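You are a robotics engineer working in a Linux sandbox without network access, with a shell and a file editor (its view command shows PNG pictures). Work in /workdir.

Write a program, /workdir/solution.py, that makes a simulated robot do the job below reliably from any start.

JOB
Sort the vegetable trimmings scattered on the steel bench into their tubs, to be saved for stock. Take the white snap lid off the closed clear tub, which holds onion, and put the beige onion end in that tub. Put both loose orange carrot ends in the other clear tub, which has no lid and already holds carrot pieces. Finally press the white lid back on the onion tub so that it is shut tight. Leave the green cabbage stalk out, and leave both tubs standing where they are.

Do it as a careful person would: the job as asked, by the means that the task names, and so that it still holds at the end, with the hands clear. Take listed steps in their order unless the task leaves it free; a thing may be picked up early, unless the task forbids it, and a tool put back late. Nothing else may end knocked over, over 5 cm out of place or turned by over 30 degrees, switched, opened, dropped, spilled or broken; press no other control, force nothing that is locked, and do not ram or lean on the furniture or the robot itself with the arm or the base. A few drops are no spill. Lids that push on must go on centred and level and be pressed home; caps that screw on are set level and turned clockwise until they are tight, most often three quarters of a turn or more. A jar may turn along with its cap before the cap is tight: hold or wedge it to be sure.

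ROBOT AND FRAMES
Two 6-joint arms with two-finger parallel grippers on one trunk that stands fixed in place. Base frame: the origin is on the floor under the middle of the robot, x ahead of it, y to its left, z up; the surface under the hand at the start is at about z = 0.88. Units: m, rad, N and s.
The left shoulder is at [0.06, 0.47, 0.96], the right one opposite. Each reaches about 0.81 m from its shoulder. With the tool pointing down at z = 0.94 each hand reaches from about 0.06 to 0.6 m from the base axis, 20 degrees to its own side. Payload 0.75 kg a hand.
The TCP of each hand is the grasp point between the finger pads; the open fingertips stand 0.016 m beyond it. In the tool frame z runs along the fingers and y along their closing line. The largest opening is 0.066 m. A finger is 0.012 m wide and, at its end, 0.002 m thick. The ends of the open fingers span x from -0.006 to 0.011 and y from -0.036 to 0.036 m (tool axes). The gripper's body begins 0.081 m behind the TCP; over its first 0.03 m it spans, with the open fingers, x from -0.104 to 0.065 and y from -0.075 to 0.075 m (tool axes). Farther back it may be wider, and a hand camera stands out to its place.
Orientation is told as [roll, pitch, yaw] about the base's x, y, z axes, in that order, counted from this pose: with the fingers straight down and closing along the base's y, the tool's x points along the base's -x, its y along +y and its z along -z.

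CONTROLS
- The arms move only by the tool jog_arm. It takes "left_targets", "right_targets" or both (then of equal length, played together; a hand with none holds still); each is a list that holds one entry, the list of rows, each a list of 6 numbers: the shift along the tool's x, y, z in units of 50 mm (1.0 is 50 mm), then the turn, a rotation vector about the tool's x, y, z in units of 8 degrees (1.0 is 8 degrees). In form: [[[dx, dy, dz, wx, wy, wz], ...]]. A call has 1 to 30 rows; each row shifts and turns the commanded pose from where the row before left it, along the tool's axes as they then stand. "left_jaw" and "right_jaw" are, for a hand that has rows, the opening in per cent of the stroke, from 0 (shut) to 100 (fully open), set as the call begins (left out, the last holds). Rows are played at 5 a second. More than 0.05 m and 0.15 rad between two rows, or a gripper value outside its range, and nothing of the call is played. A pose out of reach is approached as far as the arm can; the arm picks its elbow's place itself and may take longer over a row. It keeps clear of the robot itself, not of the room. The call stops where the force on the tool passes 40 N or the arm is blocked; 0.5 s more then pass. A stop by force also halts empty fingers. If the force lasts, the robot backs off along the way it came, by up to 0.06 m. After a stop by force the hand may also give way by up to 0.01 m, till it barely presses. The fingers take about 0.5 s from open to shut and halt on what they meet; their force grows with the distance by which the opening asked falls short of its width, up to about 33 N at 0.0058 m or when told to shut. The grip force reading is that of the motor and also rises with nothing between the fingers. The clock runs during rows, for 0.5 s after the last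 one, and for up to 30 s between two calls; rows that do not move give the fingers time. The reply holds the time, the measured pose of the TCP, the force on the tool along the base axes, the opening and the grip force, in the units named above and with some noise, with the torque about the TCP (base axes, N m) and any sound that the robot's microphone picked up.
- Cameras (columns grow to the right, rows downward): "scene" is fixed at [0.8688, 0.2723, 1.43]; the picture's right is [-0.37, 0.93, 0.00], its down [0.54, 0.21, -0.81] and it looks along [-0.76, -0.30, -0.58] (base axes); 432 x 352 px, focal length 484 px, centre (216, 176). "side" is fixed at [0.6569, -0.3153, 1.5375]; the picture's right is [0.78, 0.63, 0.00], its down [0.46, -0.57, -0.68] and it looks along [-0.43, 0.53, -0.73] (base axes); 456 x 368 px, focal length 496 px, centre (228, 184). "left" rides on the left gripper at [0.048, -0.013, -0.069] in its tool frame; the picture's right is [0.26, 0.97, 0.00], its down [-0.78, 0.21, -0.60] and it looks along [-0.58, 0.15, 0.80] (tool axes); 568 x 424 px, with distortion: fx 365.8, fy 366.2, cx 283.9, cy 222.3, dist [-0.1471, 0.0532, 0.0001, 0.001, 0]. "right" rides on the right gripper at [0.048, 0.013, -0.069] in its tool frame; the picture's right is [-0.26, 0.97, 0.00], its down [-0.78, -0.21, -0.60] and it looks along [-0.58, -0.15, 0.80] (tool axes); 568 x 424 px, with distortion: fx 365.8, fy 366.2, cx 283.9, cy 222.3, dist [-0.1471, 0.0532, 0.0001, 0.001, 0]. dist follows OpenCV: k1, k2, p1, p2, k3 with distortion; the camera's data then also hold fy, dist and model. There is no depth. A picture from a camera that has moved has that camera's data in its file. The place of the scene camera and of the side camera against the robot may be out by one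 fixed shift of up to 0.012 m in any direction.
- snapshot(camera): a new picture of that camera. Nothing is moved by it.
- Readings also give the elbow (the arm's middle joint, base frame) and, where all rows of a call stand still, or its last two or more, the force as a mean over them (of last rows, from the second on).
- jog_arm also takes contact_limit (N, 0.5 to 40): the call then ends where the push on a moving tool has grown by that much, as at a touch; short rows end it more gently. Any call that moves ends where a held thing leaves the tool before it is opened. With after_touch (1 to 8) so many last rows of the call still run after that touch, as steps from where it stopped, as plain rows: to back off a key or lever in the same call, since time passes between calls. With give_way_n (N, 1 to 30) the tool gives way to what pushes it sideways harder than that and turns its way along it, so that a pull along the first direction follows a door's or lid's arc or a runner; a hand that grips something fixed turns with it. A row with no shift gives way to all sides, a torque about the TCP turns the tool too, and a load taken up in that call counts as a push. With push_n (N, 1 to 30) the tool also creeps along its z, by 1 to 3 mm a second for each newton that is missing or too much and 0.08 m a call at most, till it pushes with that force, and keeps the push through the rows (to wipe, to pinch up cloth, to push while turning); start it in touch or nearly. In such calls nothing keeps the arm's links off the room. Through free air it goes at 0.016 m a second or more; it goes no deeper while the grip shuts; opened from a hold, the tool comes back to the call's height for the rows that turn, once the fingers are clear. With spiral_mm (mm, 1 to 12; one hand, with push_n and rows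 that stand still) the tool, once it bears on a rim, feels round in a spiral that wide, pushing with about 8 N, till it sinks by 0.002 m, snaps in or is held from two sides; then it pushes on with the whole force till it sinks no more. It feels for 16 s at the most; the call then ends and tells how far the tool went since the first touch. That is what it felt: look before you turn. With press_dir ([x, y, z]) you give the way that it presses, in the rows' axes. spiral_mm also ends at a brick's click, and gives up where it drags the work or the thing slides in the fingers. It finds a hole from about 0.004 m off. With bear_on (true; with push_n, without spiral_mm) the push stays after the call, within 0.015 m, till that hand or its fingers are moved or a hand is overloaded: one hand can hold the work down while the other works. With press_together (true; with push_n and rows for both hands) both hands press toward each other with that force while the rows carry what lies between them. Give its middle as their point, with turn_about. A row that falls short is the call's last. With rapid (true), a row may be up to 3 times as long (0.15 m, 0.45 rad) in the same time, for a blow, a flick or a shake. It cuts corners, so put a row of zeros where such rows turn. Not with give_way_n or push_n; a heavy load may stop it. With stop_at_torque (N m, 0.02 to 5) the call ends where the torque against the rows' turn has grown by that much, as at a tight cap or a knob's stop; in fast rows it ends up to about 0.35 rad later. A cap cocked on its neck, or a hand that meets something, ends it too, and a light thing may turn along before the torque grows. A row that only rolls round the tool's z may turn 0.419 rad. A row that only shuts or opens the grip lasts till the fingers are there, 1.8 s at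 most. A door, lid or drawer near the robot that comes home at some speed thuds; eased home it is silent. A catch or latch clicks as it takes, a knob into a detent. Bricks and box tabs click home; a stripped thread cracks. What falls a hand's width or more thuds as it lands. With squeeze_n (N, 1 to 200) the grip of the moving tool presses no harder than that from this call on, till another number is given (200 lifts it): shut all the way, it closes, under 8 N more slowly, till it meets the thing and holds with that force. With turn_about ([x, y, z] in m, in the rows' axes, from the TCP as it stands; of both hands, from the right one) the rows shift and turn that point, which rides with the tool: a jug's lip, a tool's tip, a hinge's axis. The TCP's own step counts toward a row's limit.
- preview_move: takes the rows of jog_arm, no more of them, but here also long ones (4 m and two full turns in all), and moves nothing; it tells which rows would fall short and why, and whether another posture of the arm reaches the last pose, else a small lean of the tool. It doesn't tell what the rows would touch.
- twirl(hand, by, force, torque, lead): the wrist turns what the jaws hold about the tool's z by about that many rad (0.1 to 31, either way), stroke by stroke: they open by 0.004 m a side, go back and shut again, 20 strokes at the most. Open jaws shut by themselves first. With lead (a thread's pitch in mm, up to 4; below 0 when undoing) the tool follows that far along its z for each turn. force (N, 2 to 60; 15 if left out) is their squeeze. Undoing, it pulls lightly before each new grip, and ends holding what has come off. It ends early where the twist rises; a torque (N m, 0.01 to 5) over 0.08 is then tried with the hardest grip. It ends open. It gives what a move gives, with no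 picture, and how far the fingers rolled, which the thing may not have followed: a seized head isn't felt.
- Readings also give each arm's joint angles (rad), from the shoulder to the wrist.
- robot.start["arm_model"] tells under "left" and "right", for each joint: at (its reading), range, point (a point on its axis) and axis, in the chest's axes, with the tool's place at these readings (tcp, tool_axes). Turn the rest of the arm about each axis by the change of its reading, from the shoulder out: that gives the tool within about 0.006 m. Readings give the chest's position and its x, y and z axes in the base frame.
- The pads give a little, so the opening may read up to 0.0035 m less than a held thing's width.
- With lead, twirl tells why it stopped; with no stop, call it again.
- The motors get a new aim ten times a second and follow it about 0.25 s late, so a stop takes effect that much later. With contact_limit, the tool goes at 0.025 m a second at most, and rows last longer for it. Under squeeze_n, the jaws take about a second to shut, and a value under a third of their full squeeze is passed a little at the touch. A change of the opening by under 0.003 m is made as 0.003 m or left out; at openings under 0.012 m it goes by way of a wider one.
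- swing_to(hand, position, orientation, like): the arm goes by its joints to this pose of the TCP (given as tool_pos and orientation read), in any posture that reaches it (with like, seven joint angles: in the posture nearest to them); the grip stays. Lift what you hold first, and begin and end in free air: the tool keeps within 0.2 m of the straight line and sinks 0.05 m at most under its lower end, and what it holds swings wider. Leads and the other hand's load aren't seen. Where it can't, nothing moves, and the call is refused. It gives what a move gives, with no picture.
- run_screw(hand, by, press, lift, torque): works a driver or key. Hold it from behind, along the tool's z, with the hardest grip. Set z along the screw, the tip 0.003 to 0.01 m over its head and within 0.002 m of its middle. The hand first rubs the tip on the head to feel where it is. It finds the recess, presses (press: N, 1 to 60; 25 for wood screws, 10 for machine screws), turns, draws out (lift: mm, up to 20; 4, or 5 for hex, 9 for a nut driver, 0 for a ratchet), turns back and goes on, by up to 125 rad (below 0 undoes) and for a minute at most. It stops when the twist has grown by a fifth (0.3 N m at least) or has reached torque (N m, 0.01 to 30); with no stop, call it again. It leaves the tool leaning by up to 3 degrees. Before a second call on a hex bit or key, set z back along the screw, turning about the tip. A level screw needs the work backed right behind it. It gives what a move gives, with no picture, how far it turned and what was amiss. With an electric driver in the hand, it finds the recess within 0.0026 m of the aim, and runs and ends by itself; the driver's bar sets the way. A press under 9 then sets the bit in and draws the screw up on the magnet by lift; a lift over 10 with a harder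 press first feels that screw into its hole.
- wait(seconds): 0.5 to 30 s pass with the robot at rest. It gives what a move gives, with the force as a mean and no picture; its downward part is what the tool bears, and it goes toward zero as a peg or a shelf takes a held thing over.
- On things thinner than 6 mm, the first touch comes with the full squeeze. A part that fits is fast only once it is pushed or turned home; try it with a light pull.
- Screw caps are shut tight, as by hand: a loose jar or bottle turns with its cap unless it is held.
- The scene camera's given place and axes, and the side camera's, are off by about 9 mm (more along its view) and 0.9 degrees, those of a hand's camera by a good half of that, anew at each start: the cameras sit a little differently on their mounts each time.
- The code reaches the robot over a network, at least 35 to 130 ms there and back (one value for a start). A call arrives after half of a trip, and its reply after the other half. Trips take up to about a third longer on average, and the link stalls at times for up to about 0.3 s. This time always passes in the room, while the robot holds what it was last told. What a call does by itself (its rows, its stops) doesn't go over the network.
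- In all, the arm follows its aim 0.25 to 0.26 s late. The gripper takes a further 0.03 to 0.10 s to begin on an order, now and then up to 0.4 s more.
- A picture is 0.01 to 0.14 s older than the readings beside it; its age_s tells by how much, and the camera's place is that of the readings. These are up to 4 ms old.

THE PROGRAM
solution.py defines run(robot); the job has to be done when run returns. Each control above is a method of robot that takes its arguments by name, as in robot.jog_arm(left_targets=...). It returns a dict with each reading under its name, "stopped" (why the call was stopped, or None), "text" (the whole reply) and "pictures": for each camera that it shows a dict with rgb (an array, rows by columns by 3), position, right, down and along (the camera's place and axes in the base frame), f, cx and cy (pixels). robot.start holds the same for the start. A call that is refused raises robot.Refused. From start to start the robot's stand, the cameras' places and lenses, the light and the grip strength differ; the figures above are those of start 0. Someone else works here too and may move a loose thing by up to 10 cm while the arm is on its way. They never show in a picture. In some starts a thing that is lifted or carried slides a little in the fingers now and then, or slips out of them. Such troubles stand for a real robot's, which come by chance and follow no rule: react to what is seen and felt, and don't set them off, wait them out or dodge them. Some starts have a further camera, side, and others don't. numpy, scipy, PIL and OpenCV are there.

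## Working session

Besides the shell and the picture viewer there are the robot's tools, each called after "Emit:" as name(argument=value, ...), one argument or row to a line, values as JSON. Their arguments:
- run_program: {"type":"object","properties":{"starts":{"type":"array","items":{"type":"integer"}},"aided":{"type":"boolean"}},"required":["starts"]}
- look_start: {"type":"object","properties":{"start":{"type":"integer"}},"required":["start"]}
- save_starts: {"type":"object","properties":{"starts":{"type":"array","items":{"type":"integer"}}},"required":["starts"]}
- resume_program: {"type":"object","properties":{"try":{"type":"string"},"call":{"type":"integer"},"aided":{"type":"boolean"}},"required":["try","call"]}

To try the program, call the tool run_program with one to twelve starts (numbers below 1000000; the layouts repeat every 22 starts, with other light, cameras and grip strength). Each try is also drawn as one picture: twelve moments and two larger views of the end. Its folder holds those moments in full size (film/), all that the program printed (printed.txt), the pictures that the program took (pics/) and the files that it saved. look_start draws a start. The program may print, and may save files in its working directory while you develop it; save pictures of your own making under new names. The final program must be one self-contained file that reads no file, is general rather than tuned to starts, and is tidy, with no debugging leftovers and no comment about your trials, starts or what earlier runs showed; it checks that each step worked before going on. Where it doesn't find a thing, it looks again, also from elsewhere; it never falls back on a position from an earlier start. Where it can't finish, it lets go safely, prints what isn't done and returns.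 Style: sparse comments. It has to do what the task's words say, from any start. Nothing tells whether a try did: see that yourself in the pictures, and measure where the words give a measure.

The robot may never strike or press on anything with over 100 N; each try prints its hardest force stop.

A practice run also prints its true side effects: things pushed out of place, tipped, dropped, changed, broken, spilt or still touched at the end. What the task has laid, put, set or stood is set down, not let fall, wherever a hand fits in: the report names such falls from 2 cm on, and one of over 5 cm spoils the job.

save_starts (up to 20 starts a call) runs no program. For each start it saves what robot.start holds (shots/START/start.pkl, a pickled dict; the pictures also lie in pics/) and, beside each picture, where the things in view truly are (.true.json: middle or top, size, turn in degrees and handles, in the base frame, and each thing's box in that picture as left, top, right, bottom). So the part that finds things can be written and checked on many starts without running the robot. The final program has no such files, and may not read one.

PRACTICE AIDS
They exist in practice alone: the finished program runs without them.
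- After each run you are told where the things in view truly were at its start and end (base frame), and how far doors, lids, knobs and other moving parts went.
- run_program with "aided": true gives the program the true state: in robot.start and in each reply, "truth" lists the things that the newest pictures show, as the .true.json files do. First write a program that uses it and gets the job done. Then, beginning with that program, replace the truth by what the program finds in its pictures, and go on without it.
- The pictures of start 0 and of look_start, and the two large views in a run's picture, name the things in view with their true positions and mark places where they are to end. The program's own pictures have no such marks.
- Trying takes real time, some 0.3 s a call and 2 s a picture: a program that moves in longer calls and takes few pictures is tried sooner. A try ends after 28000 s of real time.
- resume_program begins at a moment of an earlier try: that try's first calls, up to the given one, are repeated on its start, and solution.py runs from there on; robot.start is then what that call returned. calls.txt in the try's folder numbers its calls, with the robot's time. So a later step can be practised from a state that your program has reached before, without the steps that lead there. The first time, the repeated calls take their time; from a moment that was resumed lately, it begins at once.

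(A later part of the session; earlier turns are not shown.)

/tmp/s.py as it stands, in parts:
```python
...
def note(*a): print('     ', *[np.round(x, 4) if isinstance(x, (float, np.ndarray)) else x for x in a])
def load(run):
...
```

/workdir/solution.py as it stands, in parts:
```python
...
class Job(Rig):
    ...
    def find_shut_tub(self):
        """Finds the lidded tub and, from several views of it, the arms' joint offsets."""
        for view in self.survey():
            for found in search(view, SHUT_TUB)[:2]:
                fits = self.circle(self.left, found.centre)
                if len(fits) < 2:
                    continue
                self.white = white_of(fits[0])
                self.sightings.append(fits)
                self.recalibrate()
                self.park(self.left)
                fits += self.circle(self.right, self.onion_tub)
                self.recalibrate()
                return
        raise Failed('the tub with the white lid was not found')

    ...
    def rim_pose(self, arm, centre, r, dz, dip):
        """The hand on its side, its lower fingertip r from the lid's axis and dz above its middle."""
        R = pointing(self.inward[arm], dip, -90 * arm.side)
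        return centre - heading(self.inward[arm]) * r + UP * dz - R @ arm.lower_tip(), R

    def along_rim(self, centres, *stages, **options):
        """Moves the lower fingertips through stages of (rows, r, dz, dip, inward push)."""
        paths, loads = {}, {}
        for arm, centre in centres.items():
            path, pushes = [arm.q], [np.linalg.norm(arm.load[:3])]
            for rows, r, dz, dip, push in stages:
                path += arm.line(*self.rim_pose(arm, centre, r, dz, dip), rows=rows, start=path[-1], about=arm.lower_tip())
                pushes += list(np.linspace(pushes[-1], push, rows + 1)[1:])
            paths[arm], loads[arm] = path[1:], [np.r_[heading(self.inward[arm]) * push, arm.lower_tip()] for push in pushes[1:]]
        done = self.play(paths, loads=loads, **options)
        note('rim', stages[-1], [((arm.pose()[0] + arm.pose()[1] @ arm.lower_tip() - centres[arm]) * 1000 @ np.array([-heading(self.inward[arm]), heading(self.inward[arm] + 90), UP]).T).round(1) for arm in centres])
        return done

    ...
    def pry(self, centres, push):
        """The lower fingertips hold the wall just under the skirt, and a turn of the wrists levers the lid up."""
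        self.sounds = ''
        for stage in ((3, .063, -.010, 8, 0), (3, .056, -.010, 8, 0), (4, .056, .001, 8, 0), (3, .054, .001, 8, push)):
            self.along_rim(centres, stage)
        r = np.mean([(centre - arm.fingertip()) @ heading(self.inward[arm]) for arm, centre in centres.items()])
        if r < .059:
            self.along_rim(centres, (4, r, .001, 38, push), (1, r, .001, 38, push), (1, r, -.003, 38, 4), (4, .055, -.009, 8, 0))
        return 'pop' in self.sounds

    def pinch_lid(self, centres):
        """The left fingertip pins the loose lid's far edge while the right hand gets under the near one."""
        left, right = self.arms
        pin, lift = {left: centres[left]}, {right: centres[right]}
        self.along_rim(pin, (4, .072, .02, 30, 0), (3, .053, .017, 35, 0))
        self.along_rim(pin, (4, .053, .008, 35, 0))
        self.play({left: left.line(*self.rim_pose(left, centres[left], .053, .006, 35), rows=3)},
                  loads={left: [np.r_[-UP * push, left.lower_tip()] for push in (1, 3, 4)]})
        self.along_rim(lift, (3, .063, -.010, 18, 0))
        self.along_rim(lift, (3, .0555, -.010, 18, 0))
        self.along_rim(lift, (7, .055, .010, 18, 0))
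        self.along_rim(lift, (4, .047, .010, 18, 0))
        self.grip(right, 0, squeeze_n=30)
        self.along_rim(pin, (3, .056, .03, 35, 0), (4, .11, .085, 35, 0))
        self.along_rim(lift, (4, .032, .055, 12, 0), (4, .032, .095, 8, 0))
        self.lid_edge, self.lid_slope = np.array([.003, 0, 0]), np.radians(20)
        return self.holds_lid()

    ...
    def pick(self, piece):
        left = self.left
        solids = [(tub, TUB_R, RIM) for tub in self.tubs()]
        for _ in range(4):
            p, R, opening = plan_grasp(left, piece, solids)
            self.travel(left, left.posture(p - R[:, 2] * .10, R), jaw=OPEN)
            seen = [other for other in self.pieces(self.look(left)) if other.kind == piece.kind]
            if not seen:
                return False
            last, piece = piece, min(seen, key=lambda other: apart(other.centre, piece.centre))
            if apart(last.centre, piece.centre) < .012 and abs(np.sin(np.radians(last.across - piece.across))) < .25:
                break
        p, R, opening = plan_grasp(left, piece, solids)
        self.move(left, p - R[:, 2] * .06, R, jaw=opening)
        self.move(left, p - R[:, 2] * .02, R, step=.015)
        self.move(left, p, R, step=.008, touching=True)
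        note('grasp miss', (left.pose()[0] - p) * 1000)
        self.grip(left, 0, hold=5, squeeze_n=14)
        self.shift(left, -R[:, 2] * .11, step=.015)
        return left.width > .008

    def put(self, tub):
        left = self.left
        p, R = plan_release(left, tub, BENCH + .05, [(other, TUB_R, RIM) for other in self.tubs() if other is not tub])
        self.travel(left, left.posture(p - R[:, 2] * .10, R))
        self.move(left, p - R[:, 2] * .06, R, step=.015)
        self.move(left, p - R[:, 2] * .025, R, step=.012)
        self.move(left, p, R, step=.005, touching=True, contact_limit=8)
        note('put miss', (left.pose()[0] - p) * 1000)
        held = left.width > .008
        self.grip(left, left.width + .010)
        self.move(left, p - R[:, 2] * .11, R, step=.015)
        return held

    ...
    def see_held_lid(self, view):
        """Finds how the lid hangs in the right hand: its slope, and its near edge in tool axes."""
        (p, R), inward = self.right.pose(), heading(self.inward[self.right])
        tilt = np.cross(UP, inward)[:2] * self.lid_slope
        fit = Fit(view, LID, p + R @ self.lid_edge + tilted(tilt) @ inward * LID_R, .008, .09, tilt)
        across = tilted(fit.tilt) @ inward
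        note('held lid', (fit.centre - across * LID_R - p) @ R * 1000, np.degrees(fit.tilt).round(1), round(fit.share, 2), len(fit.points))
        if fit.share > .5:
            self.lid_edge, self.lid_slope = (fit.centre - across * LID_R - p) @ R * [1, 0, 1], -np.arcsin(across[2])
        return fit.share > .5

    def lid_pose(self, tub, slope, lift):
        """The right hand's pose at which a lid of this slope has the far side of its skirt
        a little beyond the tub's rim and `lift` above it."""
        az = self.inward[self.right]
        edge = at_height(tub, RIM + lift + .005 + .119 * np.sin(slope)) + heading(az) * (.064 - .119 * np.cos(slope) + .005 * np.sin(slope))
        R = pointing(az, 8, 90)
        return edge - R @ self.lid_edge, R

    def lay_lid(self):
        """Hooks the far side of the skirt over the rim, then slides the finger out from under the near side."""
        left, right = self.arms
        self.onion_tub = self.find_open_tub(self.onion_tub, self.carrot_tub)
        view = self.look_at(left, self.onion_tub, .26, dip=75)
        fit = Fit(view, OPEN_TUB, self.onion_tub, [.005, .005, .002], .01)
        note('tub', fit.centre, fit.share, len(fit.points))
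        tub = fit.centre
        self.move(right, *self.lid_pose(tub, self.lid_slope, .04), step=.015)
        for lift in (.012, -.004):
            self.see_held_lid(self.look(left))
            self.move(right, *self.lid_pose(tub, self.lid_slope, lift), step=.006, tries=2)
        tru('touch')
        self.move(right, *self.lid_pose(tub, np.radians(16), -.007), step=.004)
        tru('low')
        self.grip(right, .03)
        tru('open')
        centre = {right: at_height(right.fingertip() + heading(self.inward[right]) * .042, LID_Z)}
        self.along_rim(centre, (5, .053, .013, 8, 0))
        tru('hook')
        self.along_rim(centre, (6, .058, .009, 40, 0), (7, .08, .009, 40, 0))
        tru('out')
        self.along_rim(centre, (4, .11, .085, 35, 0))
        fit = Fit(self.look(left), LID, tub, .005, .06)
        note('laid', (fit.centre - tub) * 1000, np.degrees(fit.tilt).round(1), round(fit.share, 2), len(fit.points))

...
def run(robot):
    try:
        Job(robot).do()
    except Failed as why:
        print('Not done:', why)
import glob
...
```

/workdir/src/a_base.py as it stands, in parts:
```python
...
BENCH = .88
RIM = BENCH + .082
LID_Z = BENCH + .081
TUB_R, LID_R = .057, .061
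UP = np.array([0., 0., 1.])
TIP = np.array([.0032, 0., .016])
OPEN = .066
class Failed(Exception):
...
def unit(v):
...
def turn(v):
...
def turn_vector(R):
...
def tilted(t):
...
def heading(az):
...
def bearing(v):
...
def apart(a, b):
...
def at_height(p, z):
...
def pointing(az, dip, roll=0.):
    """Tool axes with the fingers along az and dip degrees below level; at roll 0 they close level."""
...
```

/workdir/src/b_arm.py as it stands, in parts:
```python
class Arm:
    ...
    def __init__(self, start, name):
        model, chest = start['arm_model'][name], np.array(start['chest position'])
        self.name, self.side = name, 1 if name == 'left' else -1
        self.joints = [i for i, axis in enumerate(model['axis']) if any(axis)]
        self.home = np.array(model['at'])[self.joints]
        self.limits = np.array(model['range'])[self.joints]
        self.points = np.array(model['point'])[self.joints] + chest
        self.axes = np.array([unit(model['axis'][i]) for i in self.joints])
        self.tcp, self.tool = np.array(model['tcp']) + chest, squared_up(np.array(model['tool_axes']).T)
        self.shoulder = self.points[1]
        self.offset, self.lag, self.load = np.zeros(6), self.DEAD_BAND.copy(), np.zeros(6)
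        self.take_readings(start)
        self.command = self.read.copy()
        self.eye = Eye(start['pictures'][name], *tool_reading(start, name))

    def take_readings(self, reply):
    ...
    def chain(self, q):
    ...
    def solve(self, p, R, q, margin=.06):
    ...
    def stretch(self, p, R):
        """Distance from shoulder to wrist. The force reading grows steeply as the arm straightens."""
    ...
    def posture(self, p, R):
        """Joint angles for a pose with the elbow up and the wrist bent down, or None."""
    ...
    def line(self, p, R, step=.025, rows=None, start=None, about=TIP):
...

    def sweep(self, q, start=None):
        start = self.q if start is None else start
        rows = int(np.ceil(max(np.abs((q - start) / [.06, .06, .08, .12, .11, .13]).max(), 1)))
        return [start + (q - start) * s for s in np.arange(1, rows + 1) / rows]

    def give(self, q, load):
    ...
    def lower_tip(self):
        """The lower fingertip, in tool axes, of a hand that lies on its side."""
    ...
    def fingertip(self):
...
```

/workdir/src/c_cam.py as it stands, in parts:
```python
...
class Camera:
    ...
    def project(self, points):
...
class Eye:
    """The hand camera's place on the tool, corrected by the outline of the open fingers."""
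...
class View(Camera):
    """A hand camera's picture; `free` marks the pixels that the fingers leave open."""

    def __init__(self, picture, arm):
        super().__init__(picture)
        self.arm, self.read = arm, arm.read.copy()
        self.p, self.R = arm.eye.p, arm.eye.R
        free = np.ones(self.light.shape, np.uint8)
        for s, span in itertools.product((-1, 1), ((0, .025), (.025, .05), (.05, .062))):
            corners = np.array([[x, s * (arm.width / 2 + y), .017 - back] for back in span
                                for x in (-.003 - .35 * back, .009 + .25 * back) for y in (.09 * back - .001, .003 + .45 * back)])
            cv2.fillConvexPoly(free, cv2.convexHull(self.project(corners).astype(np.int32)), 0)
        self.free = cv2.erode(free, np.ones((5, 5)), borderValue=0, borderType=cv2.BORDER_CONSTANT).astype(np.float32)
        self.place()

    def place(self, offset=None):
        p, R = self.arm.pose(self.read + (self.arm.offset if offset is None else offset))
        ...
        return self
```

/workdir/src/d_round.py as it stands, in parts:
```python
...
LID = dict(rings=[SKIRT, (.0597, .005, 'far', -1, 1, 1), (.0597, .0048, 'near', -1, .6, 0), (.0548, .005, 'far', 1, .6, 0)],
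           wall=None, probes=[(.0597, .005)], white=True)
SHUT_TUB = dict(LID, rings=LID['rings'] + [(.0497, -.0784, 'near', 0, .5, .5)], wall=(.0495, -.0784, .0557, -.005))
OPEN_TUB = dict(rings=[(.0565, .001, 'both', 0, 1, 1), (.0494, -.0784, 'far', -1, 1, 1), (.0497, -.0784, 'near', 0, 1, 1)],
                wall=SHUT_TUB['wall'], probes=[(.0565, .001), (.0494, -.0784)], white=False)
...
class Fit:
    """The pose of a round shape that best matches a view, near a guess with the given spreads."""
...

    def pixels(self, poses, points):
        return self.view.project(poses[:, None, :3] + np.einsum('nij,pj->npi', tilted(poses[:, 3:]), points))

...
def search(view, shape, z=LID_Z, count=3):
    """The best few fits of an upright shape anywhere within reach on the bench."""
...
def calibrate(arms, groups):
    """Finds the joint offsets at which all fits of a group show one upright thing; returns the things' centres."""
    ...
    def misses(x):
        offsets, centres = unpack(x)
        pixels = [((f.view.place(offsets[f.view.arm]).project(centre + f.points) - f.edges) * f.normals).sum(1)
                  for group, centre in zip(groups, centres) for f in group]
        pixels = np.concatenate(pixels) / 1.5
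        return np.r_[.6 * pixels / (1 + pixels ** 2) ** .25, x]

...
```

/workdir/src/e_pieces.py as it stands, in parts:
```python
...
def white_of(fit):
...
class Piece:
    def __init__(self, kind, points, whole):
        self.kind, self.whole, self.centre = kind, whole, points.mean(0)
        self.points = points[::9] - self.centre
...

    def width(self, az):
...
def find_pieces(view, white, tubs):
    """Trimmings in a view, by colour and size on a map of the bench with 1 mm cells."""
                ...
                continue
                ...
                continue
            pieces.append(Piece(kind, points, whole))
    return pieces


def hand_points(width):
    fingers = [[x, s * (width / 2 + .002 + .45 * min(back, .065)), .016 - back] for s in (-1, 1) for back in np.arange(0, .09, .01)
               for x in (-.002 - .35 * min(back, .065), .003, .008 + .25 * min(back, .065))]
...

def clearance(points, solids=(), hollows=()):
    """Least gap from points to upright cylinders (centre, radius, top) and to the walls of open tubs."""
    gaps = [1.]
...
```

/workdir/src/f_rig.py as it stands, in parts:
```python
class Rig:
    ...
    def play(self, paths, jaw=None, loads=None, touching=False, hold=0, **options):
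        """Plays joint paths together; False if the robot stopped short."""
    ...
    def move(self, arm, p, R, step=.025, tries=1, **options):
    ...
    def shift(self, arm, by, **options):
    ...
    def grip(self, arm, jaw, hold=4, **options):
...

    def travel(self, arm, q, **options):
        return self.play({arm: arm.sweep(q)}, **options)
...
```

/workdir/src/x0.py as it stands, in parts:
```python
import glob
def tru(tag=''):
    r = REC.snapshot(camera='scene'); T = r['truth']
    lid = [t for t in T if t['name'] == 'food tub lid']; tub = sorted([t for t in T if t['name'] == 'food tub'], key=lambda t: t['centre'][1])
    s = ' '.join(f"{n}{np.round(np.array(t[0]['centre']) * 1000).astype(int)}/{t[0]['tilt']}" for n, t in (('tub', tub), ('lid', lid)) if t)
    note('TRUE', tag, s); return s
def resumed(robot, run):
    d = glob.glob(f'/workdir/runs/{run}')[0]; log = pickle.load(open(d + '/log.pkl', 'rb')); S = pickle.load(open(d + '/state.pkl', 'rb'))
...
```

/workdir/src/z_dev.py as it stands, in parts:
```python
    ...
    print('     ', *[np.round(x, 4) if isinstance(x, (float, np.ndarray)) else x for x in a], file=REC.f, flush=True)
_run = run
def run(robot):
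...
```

```bash
cd /workdir/src; python3 - <<'E'
s=open('e_pieces.py').read()
s=s.replace("""    def __init__(self, kind, points, whole):
        self.kind, self.whole, self.centre = kind, whole, points.mean(0)""","""    def __init__(self, kind, points, whole, redness):
        self.kind, self.whole, self.redness, self.centre = kind, whole, redness, points.mean(0)""")
s=s.replace("pieces.append(Piece(kind, points, whole))","pieces.append(Piece(kind, points, whole, np.median(red[blob > 0])))")
s=s.replace("""            pieces.append(Piece(kind, points, whole, np.median(red[blob > 0])))
    return pieces""","""            pieces.append(Piece(kind, points, whole, np.median(red[blob > 0])))
    return [piece for piece in pieces if min(apart(piece.centre, tub) for tub in tubs) > TUB_R]""")
s=s.replace("for back in np.arange(0, .09, .01)","for back in np.arange(0, .09, .005)")
a=s.index("def clearance(")
s=s[:a]+'''def clearance(points, solids=(), inside=None):
    """Least gap from a set of points to upright cylinders (centre, radius, top) and to the wall of the tub it reaches into."""
    gaps = [np.ones(points.shape[:-1])]
    for centre, radius, top in solids:
        out, over = np.linalg.norm(points[..., :2] - centre[:2], axis=-1) - radius, points[..., 2] - top
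        gaps.append(np.where((out > 0) & (over > 0), np.hypot(out, over), np.maximum(out, over)))
    if inside is not None:
        over = points[..., 2] - RIM
        room = TUB_R - .002 + .085 * np.minimum(over, 0) - np.linalg.norm(points[..., :2] - inside[:2], axis=-1)
        gaps.append(np.where((room > 0) & (over > 0), np.hypot(room, over), np.maximum(room, over)))
    return np.min(gaps, (0, -1))


def excess(value, limit, scale):
    return (np.maximum(value - limit, 0) / scale) ** 2


def cheapest(arm, options):
    """The first reachable of (cost, p, R, ...) by cost, counting the arm's stretch and the turn of the hand."""
    now = arm.pose()[1]
    costs = [cost + excess(arm.stretch(p, R), .525, .018) + .3 * np.linalg.norm(turn_vector(R.T @ now)) for cost, p, R, *_ in options]
    for i in np.argsort(costs)[:150]:
        _, p, R, *rest = options[i]
        q = arm.posture(p, R)
        if q is not None and arm.solve(p + way_out(R) * .1, R, q)[1] < 1e-4 and abs(q[5]) < 2.7:
            note('plan', round(costs[i], 1), round(options[i][0], 1), 'lean', round(np.degrees(np.arccos(-R[2, 2]))), 'z', p[2], 'stretch', arm.stretch(p, R))
            return p, R, *rest
    raise Failed('no hand pose reaches there')


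def way_out(R):
    return unit(.5 * UP - R[:, 2])


def plan_grasp(arm, piece, solids):
    options = []
    for twist, flip, lean, cant in itertools.product((0, -15, 15, -30, 30, -50, 50), (0, 180), range(-40, 41, 10), (0, -8, 8, -18, 18)):
        opening = min(OPEN, piece.width(piece.across + twist) + .028)
        R = pointing(piece.across + twist + flip - 90, 90 - lean) @ turn([np.radians(cant), 0, 0])
        points = hand_points(opening) @ R.T
        p = at_height(piece.centre, BENCH + .003 - points[:, 2].min())
        p[:2] -= R[:2, 2] * (p[2] - piece.centre[2]) / -R[2, 2] + R[:2, 0] * TIP[0]
        gap = min(clearance(p + points + way_out(R) * back, solids) for back in (0, .03, .06))
        options.append(((twist / 20) ** 2 + (lean / 25) ** 2 + (cant / 7) ** 2 + excess(-gap, -.012, .004), p, R, opening))
    return cheapest(arm, options)


def plan_release(arm, tub, solids):
    """A hand pose that holds the piece as low in the tub as the fingers fit."""
    options, hand = [], hand_points(arm.width + .008)
    spots = np.array(list(itertools.product(np.arange(-.024, .025, .006), np.arange(-.024, .025, .006), np.arange(0, .035, .005))))
    for lean, roll, skew in itertools.product(range(5, 41, 5), range(-180, 180, 30), (-20, 0, 20)):
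        R = pointing(bearing(tub - arm.shoulder) + skew, 90 - lean, roll)
        fingers, piece = hand @ R.T, arm.held @ R.T
        p = at_height(tub, BENCH + .016 - piece[:, 2].min()) + spots
        cost = excess(-clearance(p[:, None] + fingers, solids, tub), -.009, .002) + excess(-clearance(p[:, None] + piece, (), tub), -.007, .002)
        cost += ((p[:, 2] + piece[:, 2].mean() - BENCH - .02) / .012) ** 2 + (spots[:, :2] ** 2).sum(1) / .025 ** 2
        options.append((cost.min(), p[cost.argmin()], R))
    return cheapest(arm, options)


'''
open('e_pieces.py','w').write(s)

s=open('b_arm.py').read()
s=s.replace("        self.take_readings(start)\n        self.command","        self.held = None\n        self.take_readings(start)\n        self.command")
s=s.replace('''    def sweep(self, q, start=None):
        start = self.q if start is None else start
        rows = int(np.ceil(max(np.abs((q - start) / [.06, .06, .08, .12, .11, .13]).max(), 1)))
        return [start + (q - start) * s for s in np.arange(1, rows + 1) / rows]
''','''    def sweep(self, q):
        """A path by the joints, raised where the hand would pass low over the tubs."""
        rows = int(np.ceil(max(np.abs((q - self.q) / [.06, .06, .08, .12, .11, .13]).max(), 1)))
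        path, hand = list(np.linspace(self.q, q, rows + 1)), hand_points(self.width)
        poses = [self.pose(q) for q in path]
        low = [p[2] + (hand @ R[2]).min() for p, R in poses]
        for i, (p, R) in enumerate(poses):
            floor = min(RIM + .04, low[0] + .015 * i, low[-1] + .015 * (rows - i))
            if low[i] < floor:
                path[i] = self.solve(p + UP * (floor - low[i]), R, path[i])[0]
        return path[1:]
''')
open('b_arm.py','w').write(s)

s=open('c_cam.py').read()
s=s.replace("""        self.free = cv2.erode(""","""        if arm.held is not None:
            cv2.fillConvexPoly(free, cv2.convexHull(self.project(arm.held).astype(np.int32)), 0)
        self.free = cv2.erode(""")
s=s.replace("marks the pixels that the fingers leave open","marks the pixels that the fingers and what they hold leave open")
open('c_cam.py','w').write(s)

s=open('d_round.py').read()
s=s.replace("""    def pixels(self, poses, points):""","""    def misses(self, centre):
        \"\"\"How many pixels the found edges lie off an upright shape at this centre.\"\"\"
        return ((self.view.project(centre + self.points) - self.edges) * self.normals).sum(1)

    def pixels(self, poses, points):""")
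s=s.replace("""        pixels = [((f.view.place(offsets[f.view.arm]).project(centre + f.points) - f.edges) * f.normals).sum(1)
                  for group, centre in zip(groups, centres) for f in group]
        pixels = np.concatenate(pixels) / 1.5
""","""        for fit in itertools.chain(*groups):
            fit.view.place(offsets[fit.view.arm])
        pixels = np.concatenate([fit.misses(centre) for group, centre in zip(groups, centres) for fit in group]) / 1.5
""")
open('d_round.py','w').write(s)

s=open('f_rig.py').read()
a=s.index("    def travel(")
s=s[:a]+'''    def press(self, arm, p, R, force, point=TIP):
        return self.play({arm: arm.line(p, R, rows=2)}, loads={arm: [np.r_[force, point]] * 2})

    def travel(self, arm, p, R, **options):
        q = arm.posture(p, R)
        if q is None:
            raise Failed(f'the {arm.name} arm cannot reach where it has to go')
        if not self.play({arm: arm.sweep(q)}, **options):
            self.shift(arm, UP * .03)
            if not self.play({arm: arm.sweep(q)}, **options):
                raise Failed(f'the {arm.name} arm is blocked')

    def park(self, arm):
        az = -20 * arm.side
        self.travel(arm, at_height(arm.shoulder, BENCH + .27) + heading(az) * .26, pointing(az, 90), jaw=OPEN)

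    def look(self, arm):
        picture = self.robot.snapshot(camera=arm.name)['pictures'][arm.name]
        if arm.eye.quality < .7 and arm.width > OPEN - .001:
            arm.eye = max(arm.eye, Eye(picture, *arm.pose(arm.read)), key=lambda eye: eye.quality)
        return View(picture, arm)

    def look_at(self, arm, target, distance, dip=90, roll=0, skew=0):
        """A picture with the target clear of the fingers; the tool leans as far as the reach needs."""
        sight = arm.eye.R @ unit([0, -.3, 1])
        for lean in range(0, 50, 5):
            R = pointing(bearing(target - arm.shoulder) + skew * arm.side, dip - lean, -roll * arm.side)
            p = target - R @ (sight * distance + arm.eye.p)
            if arm.stretch(p, R) < .53 and arm.posture(p, R) is not None:
                self.travel(arm, p, R, jaw=OPEN if arm.held is None else None)
                return self.look(arm)
        return None

'''
open('f_rig.py','w').write(s)
E
cat > g_job.py <<'E'
SURVEY = [(.40, 0.), (.40, .20), (.40, .38), (.30, .10), (.30, .28), (.52, .12), (.30, -.08), (.28, .45), (.52, .32)]
ANGLES = [dict(dip=85), dict(dip=65, roll=-70, skew=15), dict(dip=65, roll=80, skew=-10)]
INWARD = {'left': -80, 'right': 100}
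STAND_OFF = (4, .11, .085, 35, 0)


def inward(arm):
    return heading(INWARD[arm.name])


def slope(fit):
    return np.degrees(np.linalg.norm(fit.tilt))


class Job(Rig):
    def __init__(self, robot):
        super().__init__(robot)
        self.tubs, self.sightings, self.white = {}, [], None
        self.lid_edge = self.lid_slope = None
        self.to_do = {'open': 'take the lid off', 'onion': 'put the onion end in its tub',
                      'carrot': 'put both carrot ends in their tub', 'shut': 'press the lid back on'}

    # Finding the tubs and the lid

    def survey(self, arm):
        for x, y in SURVEY:
            view = self.look_at(arm, np.array([x, y * arm.side, BENCH]), .35)
            if view:
                yield view

    def around(self, arm, centre, distance=.24):
        for angle in ANGLES:
            view = self.look_at(arm, centre, distance, **angle)
            if view:
                yield view

    def find_shut_tub(self):
        """Finds the lidded tub and, from several views of it, the arms' joint offsets."""
        for _ in range(3):
            for view in self.survey(self.left):
                for found in search(view, SHUT_TUB)[:2]:
                    if self.calibrate_on(found.centre):
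                        return
        raise Failed('the tub with the white lid was not found')

    def calibrate_on(self, centre):
        group, before = [], [arm.offset for arm in self.arms]
        for arm in self.arms:
            fits = [Fit(view, SHUT_TUB, centre, .015, .06) for view in self.around(arm, centre - UP * .02)]
            note('circle', [(round(f.share, 2), len(f.points)) for f in fits])
            self.park(arm)
            if sum(fit.good for fit in fits) < 2:
                break
            group += [fit for fit in fits if fit.good]
            centre = calibrate(self.arms, self.sightings + [group])[-1]
            note('cal', centre, np.degrees(arm.offset).round(1), np.round([np.median(np.abs(fit.misses(centre))) for fit in group], 1), round(arm.eye.quality, 2))
            if max(np.median(np.abs(fit.misses(centre))) for fit in group) > 4:
                break
        else:
            self.sightings.append(group)
            self.tubs['onion'], self.white = centre, white_of(group[0])
            return True
        self.left.offset, self.right.offset = before
        return False

    def see_open_tub(self, view, centre, least=60):
        fit = Fit(view, OPEN_TUB, centre, [.01, .01, .003], .012)
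        note('open tub', (fit.centre - centre) * 1000, round(fit.share, 2), len(fit.points))
        return at_height(fit.centre, LID_Z) if fit.good and len(fit.points) > least else None

    def find_open_tub(self, kind):
        """Looks where the tub was last, then all over the bench."""
        def places():
            if kind in self.tubs:
                yield self.tubs[kind]
            for view in self.survey(self.left):
                for found in search(view, OPEN_TUB):
                    if all(apart(found.centre, tub) > .11 for other, tub in self.tubs.items() if other != kind):
                        yield at_height(found.centre, LID_Z)

        for place in places():
            for view in self.around(self.left, place - UP * .04, .25):
                centre = self.see_open_tub(view, place)
                if centre is not None:
                    self.tubs[kind] = centre
                    return centre
        raise Failed(f'the open {kind} tub was not found')

    def find_lid_on_tub(self):
        """The lid's pose as the right hand sees it, averaged over two views."""
        def places():
            yield self.tubs['onion']
            for view in self.survey(self.right):
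                yield from (found.centre for found in search(view, SHUT_TUB))

        for place in places():
            fits = (Fit(view, LID, at_height(place, LID_Z + .002), [.012, .012, .003], .07) for view in self.around(self.right, place, .2))
            fits = list(itertools.islice((fit for fit in fits if fit.good), 2))
            note('lid', [((f.centre - place).round(4) * 1000, np.degrees(f.tilt).round(1), round(f.share, 2)) for f in fits])
            if len(fits) == 2 and apart(fits[0].centre, fits[1].centre) < .01:
                lid = fits[1]
                lid.centre, lid.tilt = (fits[0].centre + lid.centre) / 2, (fits[0].tilt + lid.tilt) / 2
                self.tubs['onion'] = at_height(lid.centre, LID_Z)
                return lid
        raise Failed('the lid is not on its tub')

    # Taking the lid off

    def rim_pose(self, arm, centre, r, dz, dip):
        """The hand on its side, its lower fingertip r from the lid's axis and dz above its middle."""
        R = pointing(INWARD[arm.name], dip, -90 * arm.side)
        return centre - inward(arm) * r + UP * dz - R @ arm.lower_tip(), R

    def along_rim(self, centres, *stages, **options):
        """Moves the lower fingertips through stages of (rows, r, dz, dip, inward push)."""
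        paths, loads = {}, {}
        for arm, centre in centres.items():
            path, pushes = [arm.q], [arm.load[:3] @ inward(arm)]
            for rows, r, dz, dip, push in stages:
                path += arm.line(*self.rim_pose(arm, centre, r, dz, dip), rows=rows, start=path[-1], about=arm.lower_tip())
                pushes += list(np.linspace(pushes[-1], push, rows + 1)[1:])
            paths[arm], loads[arm] = path[1:], [np.r_[inward(arm) * push, arm.lower_tip()] for push in pushes[1:]]
        self.play(paths, loads=loads, **options)
        note('rim', stages[-1], [((arm.fingertip() - centres[arm]) * 1000 @ np.array([-inward(arm), np.cross(UP, inward(arm)), UP]).T).round(1) for arm in centres])

    def reach_rim(self, arm):
        """Brings a fingertip up to the skirt; returns the lid's middle as this hand sees it, or None."""
        centre, fits = self.tubs['onion'], []
        self.travel(arm, *self.rim_pose(arm, centre, *STAND_OFF[1:4]), jaw=OPEN)
        for spread, r, dz, dip in ((.018, .105, .05, 22), (.007, .085, .02, 15), (.004, .072, -.005, 14)):
            fit = Fit(self.look(arm), SHUT_TUB, centre, spread, 3.5 * spread)
            note('side', ((fit.centre - centre) * 1000).round(1), np.degrees(fit.tilt).round(1), round(fit.share, 2), len(fit.points))
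            if not fit.good or apart(fit.centre, centre) > 2.5 * spread:
                return None
            fits.append(fit)
            centre = calibrate(self.arms, self.sightings + [fits])[-1]
            self.move(arm, *self.rim_pose(arm, centre, r, dz, dip), step=.015)
        self.sightings.append(fits)
        return centre

    def reach_both_sides(self):
        centres = {}
        for arm in (self.right, self.left):
            centres[arm] = self.reach_rim(arm)
            if centres[arm] is None:
                return None
        return self.beside_rim(centres)

    def beside_rim(self, centres):
        """Holds both fingertips just off the skirt and finds the lid afresh; None if it is not there."""
        self.along_rim(centres, (4, .072, -.008, 14, 0))
        fits = {arm: Fit(self.look(arm), SHUT_TUB, centre, [.005, .005, .002], .012) for arm, centre in centres.items()}
        note('near', [(((f.centre - centres[a]) * 1000).round(1), round(f.share, 2), np.degrees(Fit(f.view, LID, f.centre, .003, .05).tilt).round(1)) for a, f in fits.items()])
        if all(fit.good and apart(fit.centre, centres[arm]) < .016 for arm, fit in fits.items()):
            self.tubs['onion'] = at_height(fits[self.left].centre, LID_Z)
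            return {arm: fit.centre for arm, fit in fits.items()}
        return None

    def leave_rim(self):
        for arm in self.arms:
            if arm.pose()[0][2] < RIM + .1:
                self.shift(arm, -inward(arm) * .02, step=.007, jaw=OPEN)
                self.shift(arm, -inward(arm) * .02 + UP * .09)
            self.park(arm)

    def pry(self, centres, push):
        """The lower fingertips hold the wall just under the skirt, and a turn of the wrists levers the lid up."""
        self.sounds = ''
        for stage in ((3, .063, -.010, 8, 0), (3, .056, -.010, 8, 0), (4, .056, .001, 8, 0), (3, .054, .001, 8, push)):
            self.along_rim(centres, stage)
        r = np.mean([(centre - arm.fingertip()) @ inward(arm) for arm, centre in centres.items()])
        if r > .048:
            self.along_rim(centres, (4, r, .001, 38, push), (1, r, .001, 38, push), (1, r, -.003, 38, 4), (4, .055, -.009, 8, 0))
        note('PRY', push, r, self.sounds)
        return 'pop' in self.sounds

    def pinch_lid(self, centres):
        """The left fingertip pins the loose lid's far edge while the right hand gets under the near one."""
        left, right = self.arms
        pin, lift = {left: centres[left]}, {right: centres[right]}
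        self.along_rim(pin, (4, .072, .02, 30, 0), (3, .053, .017, 35, 0))
        self.along_rim(pin, (4, .053, .008, 35, 0))
        self.press(left, *self.rim_pose(left, centres[left], .053, .006, 35), -UP * 4, left.lower_tip())
        for stage in ((3, .063, -.010, 18, 0), (3, .0555, -.010, 18, 0), (7, .055, .010, 18, 0), (4, .047, .010, 18, 0)):
            self.along_rim(lift, stage)
        self.grip(right, 0, squeeze_n=30)
        self.along_rim(pin, (3, .056, .03, 35, 0), STAND_OFF)
        self.lid_edge, self.lid_slope = np.array([.003, 0, 0]), np.radians(20)
        if self.holds_lid():
            self.along_rim(lift, (4, .032, .055, 12, 0), (4, .032, .095, 8, 0))
        return self.holds_lid()

    def holds_lid(self):
        return .003 < self.right.width < .014

    def open_tub(self):
        pushes, loose = [10, 12, 14, 16, 18, 20, 22, 25, 28], False
        for _ in range(6):
            centres = self.reach_both_sides()
            while centres and pushes and not loose:
                loose = self.pry(centres, pushes.pop(0))
                centres = self.beside_rim(centres)
            tru('popped')
            if centres and loose and self.pinch_lid(centres):
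                self.shift(self.right, -inward(self.right) * .2, step=.015)
                self.find_open_tub('onion')
                return
            self.leave_rim()
            if loose:
                self.centre_lid()
                self.park(self.right)
            elif pushes:
                self.find_shut_tub()
            else:
                break
        raise Failed('the lid did not come off')

    # Sorting

    def pieces(self, view):
        pieces = find_pieces(view, self.white, self.tubs.values())
        note('pieces', [(p.kind, p.whole, p.centre[:2].round(3), round(p.across % 180), round(float(p.redness), 2)) for p in pieces])
        return pieces

    def find_piece(self, kind):
        partly = None
        for view in self.survey(self.left):
            for piece in sorted(self.pieces(view), key=lambda piece: -piece.redness):
                if piece.kind == kind and piece.whole:
                    return piece
                if piece.kind == kind:
                    partly = piece
        return partly

    def solids(self, pieces=(), but=None):
        tubs = [(tub, TUB_R, RIM) for kind, tub in self.tubs.items() if kind != but]
        return tubs + [(piece.centre, .018, BENCH + .02) for piece in pieces]

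    def holds_piece(self):
        if not .008 < self.left.width < .05:
            self.left.held = None
        return self.left.held is not None

    def pick(self, piece):
        left, others = self.left, []
        for _ in range(4):
            p, R, opening = plan_grasp(left, piece, self.solids(others))
            self.travel(left, p + way_out(R) * .1, R, jaw=OPEN)
            others = self.pieces(self.look(left))
            alike = [other for other in others if other.kind == piece.kind]
            if not alike:
                return False
            last, piece = piece, min(alike, key=lambda other: apart(other.centre, piece.centre))
            others.remove(piece)
            if apart(last.centre, piece.centre) < .012 and abs(np.sin(np.radians(last.across - piece.across))) < .25:
                break
        p, R, opening = plan_grasp(left, piece, self.solids(others))
        self.travel(left, p + way_out(R) * .07, R, jaw=opening)
        self.move(left, p + way_out(R) * .025, R, step=.015)
        self.move(left, p, R, step=.008, touching=True)
        note('grasp miss', (left.pose()[0] - p) * 1000)
        self.grip(left, 0, hold=5, squeeze_n=14)
        outline = piece.points[cv2.convexHull(piece.points[:, :2].astype(np.float32), returnPoints=False)[:, 0]]
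        left.held = (piece.centre + np.r_[outline * .7 - UP * .009, outline, outline * .7 + UP * .009] - p) @ R
        self.taken_at = p, R
        self.move(left, p + way_out(R) * .13, R, step=.015)
        return self.holds_piece()

    def hover_over(self, kind):
        """Brings the piece over its tub; returns the pose in which to let go of it."""
        left, sure = self.left, False
        for _ in range(4):
            tub = self.tubs[kind]
            p, R = plan_release(left, tub, self.solids(but=kind))
            self.travel(left, p + way_out(R) * .12, R)
            if not self.holds_piece():
                break
            seen = self.see_open_tub(self.look(left), tub, least=45)
            if seen is not None and apart(seen, tub) < .02:
                self.tubs[kind] = seen
                return p + seen - tub, R
            if sure:
                return p, R
            sure = apart(self.find_open_tub(kind), tub) < .01
        return None

    def put(self, kind):
        left, pose = self.left, self.hover_over(kind)
        if pose is None:
            return False
        p, R = pose
        way = way_out(R)
        self.move(left, p + way * .075, R, step=.015)
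        self.move(left, p + way * .035, R, step=.012)
        for limit in (5, 9):
            self.move(left, p, R, step=.005, touching=True, contact_limit=limit)
            above = left.pose()[0][2] - p[2]
            if above < .025 or not self.holds_piece():
                break
        note('put miss', (left.pose()[0] - p) * 1000)
        tru('put')
        placed = self.holds_piece() and above < .035
        if placed:
            self.grip(left, left.width + .008)
            left.held = None
        self.move(left, p + way * .12, R, step=.012)
        return placed

    def sort(self, kind, count):
        for _ in range(count + 8):
            if not self.holds_piece():
                piece = self.find_piece(kind)
                if piece is None:
                    break
                if not self.pick(piece):
                    continue
            count -= self.put(kind)
            if count == 0:
                return True
        self.set_down_piece()
        return False

    def set_down_piece(self):
        if self.holds_piece():
            p, R = self.taken_at
            self.travel(self.left, p + way_out(R) * .1, R)
            self.move(self.left, p, R, step=.006, touching=True, contact_limit=8)
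            self.grip(self.left, self.left.width + .015)
            self.left.held = None
            self.move(self.left, p + way_out(R) * .13, R)

    # Putting the lid back

    def see_held_lid(self):
        """Finds how the lid hangs in the right hand: its slope, and its near edge in tool axes."""
        (p, R), ahead = self.right.pose(), inward(self.right)
        tilt = np.cross(UP, ahead)[:2] * self.lid_slope
        fit = Fit(self.look(self.left), LID, p + R @ self.lid_edge + tilted(tilt) @ ahead * LID_R, .008, .09, tilt)
        across = tilted(fit.tilt) @ ahead
        note('held lid', ((fit.centre - across * LID_R - p) @ R * 1000).round(1), np.degrees(fit.tilt).round(1), round(fit.share, 2), len(fit.points))
        if fit.share > .5:
            self.lid_edge, self.lid_slope = (fit.centre - across * LID_R - p) @ R * [1, 0, 1], -np.arcsin(across[2])

    def lid_pose(self, tub, slope, lift):
        """The right hand's pose at which a lid of this slope has the far side of its skirt
        a little beyond the tub's rim and `lift` above it."""
        edge = at_height(tub, RIM + lift + .005 + .119 * np.sin(slope))
        R = pointing(INWARD['right'], 8, 90)
        return edge + inward(self.right) * (.062 - .119 * np.cos(slope) + .005 * np.sin(slope)) - R @ self.lid_edge, R

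    def lay_lid(self):
        """Hooks the far side of the skirt over the rim, then slides the finger out from under the near side."""
        right = self.right
        tub = self.find_open_tub('onion')
        self.move(right, *self.lid_pose(tub, self.lid_slope, .04), step=.015)
        for lift in (.012, -.004):
            self.see_held_lid()
            self.move(right, *self.lid_pose(tub, self.lid_slope, lift), step=.006, tries=2)
        tru('touch')
        self.move(right, *self.lid_pose(tub, np.radians(16), -.007), step=.004)
        self.grip(right, .03)
        tru('open')
        centre = {right: at_height(right.fingertip() + inward(right) * .042, LID_Z)}
        self.along_rim(centre, (8, .060, .013, 10, 0))
        tru('hook')
        self.along_rim(centre, (5, .064, .016, 35, 0), (7, .085, .016, 35, 0), STAND_OFF)
        tru('out')
        self.park(self.left)

    def nudge(self, lid):
        """Pushes the lid's low, overhanging side toward the middle, till the skirt drops over the rim."""
        right, outward = self.right, unit([lid.tilt[1], -lid.tilt[0], 0])
        R = pointing(bearing(lid.centre - right.shoulder), 52)
        points = (hand_points(0) - TIP) @ R.T
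        lead = -(points[points[:, 2] < .012] @ outward).min()
        p = at_height(lid.centre, RIM - .007) + outward * (LID_R + lead) - R @ TIP
        self.travel(right, p + outward * .012 + UP * .06, R, jaw=0)
        self.move(right, p + outward * .012, R, step=.012, tries=2)
        self.move(right, p - outward * .011, R, step=.003, touching=True)
        self.move(right, p + outward * .008, R, step=.004)
        self.shift(right, UP * .07)
        tru('nudged')

    def centre_lid(self):
        for _ in range(5):
            lid = self.find_lid_on_tub()
            if slope(lid) < 2.5:
                return lid
            self.nudge(lid)
        return self.find_lid_on_tub()

    def press_lid(self, lid):
        right = self.right
        R = pointing(bearing(lid.centre - right.shoulder), 52)
        p = at_height(lid.centre, LID_Z + .006) - R @ TIP
        self.travel(right, p + UP * .06, R, jaw=0)
        self.move(right, p + UP * .02, R)
        self.move(right, p, R, step=.005, touching=True)
        self.sounds = ''
        for push in range(6, 34, 3):
            depth = right.pose()[0][2]
            if depth < p[2] - .015 or not self.press(right, at_height(p, depth - .0005), R, -UP * push) or 'snap' in self.sounds:
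                break
        note('SNAP', self.sounds, push)
        self.shift(right, UP * .03, step=.01)
        self.shift(right, UP * .06)
        return 'snap' in self.sounds

    def shut_tub(self):
        if self.holds_lid():
            self.lay_lid()
        for _ in range(4):
            lid = self.centre_lid()
            if self.press_lid(lid):
                return
            self.nudge(self.find_lid_on_tub())
        raise Failed('the lid did not snap shut')

    def do(self):
        self.park(self.right)
        self.find_shut_tub()
        self.find_open_tub('carrot')
        self.park(self.left)
        self.open_tub()
        del self.to_do['open']
        for kind, count in (('onion', 1), ('carrot', 2)):
            if self.sort(kind, count):
                del self.to_do[kind]
        self.shut_tub()
        del self.to_do['shut']
        self.park(self.right)
        tru('end')


def run(robot):
    job = Job(robot)
    try:
        job.do()
    except Failed as why:
        print('Stopped:', why)
    for step in job.to_do.values():
        print('Not done:', step)
E
cat x0.py | sed -n '1,7p' > /dev/null; python3 - <<'E'
s=open('/workdir/src/x0.py').read(); a=s.index('def tru'); b=s.index('def resumed')
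t=s[a:b].replace("def tru(tag=''):\n","def tru(tag=''):\n    if 'truth' not in REC.start: return ''\n")
open('/workdir/src/x0.py','w').write(s[:a]+s[b:])
z=open('/workdir/src/z_dev.py').read()
if 'def tru(' not in z: open('/workdir/src/z_dev.py','w').write(z.replace('_run = run',t+'_run = run'))
E
sh mk.sh; cat > /tmp/w5.py <<'E'
exec(open('/tmp/s.py').read())
import time
arms,V=load('023_start3'); a=arms['left']
for tub,pc,w in (((.458,-.025),(.356,.056),.032),((.458,.235),(.459,.103),.024),((.40,.03),(.30,.11),.032)):
    tub=np.r_[tub,LID_Z]; th=np.linspace(0,6.28,400); rr=np.sqrt(np.linspace(0,1,400)); pts=np.c_[pc[0]+w/2*np.cos(th*37)*rr,pc[1]+.028*np.sin(th*37)*rr,.89+0*th]; piece=Piece('onion',np.repeat(pts,3,0),True,0)
    t=time.time(); p,R,o=plan_grasp(a,piece,[(tub,TUB_R,RIM)]); a.read=a.posture(p,R); a.width=w
    outline = piece.points[cv2.convexHull(piece.points[:, :2].astype(np.float32), returnPoints=False)[:, 0]]
    a.held = (piece.centre + np.r_[outline * .7 - UP * .009, outline, outline * .7 + UP * .009] - p) @ R
    t1=time.time(); p,R=plan_release(a,tub,[]); print(t1-t,time.time()-t1,(p-tub)*1000,R[:,0],'gaps',[round(clearance(p+way_out(R)*b+hand_points(w+.008)@R.T,(),tub)*1000,1) for b in (0,.02,.04,.06)],[round(clearance(p+way_out(R)*b+a.held@R.T,(),tub)*1000,1) for b in (0,.02,.04,.06)],'piece z',(p+a.held@R.T)[:,2].mean(),(p+a.held@R.T)[:,2].min(), a.stretch(p+way_out(R)*.12,R))
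E
python3 /tmp/w5.py
```

```text
      plan 0.5 0.2 lean 10 z 0.9001 stretch 0.5014
      plan 18.2 15.5 lean 35 z 0.9567 stretch 0.553
0.23073220252990723 2.718759775161743 [ 6.     -6.     -4.3045] [-0.5133  0.6384 -0.5736] gaps [np.float64(8.2), np.float64(20.5), np.float64(31.8), np.float64(43.0)] [np.float64(18.7), np.float64(30.7), np.float64(28.7), np.float64(34.4)] piece z 0.9468960697088123 0.931 0.5520922182819837
      plan 2.2 1.3 lean 8 z 0.9027 stretch 0.5418
      plan 2.2 2.0 lean 5 z 0.9286 stretch 0.4812
0.22597050666809082 2.774190664291382 [  6.       0.     -32.4211] [0.6484 0.76   0.0436] gaps [np.float64(8.1), np.float64(16.9), np.float64(25.4), np.float64(33.9)] [np.float64(16.6), np.float64(19.1), np.float64(21.6), np.float64(27.1)] piece z 0.9159456614022861 0.906 0.5293136089121304
      plan 0.2 0.2 lean 10 z 0.9001 stretch 0.428
      plan 6.9 6.4 lean 20 z 0.9383 stretch 0.5366
0.23238682746887207 2.787332057952881 [  6.     -18.     -22.7166] [-0.2856  0.8952 -0.342 ] gaps [np.float64(7.9), np.float64(17.2), np.float64(25.9), np.float64(35.8)] [np.float64(6.5), np.float64(12.8), np.float64(20.6), np.float64(34.8)] piece z 0.9280432442317116 0.916 0.5610494673507946
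```

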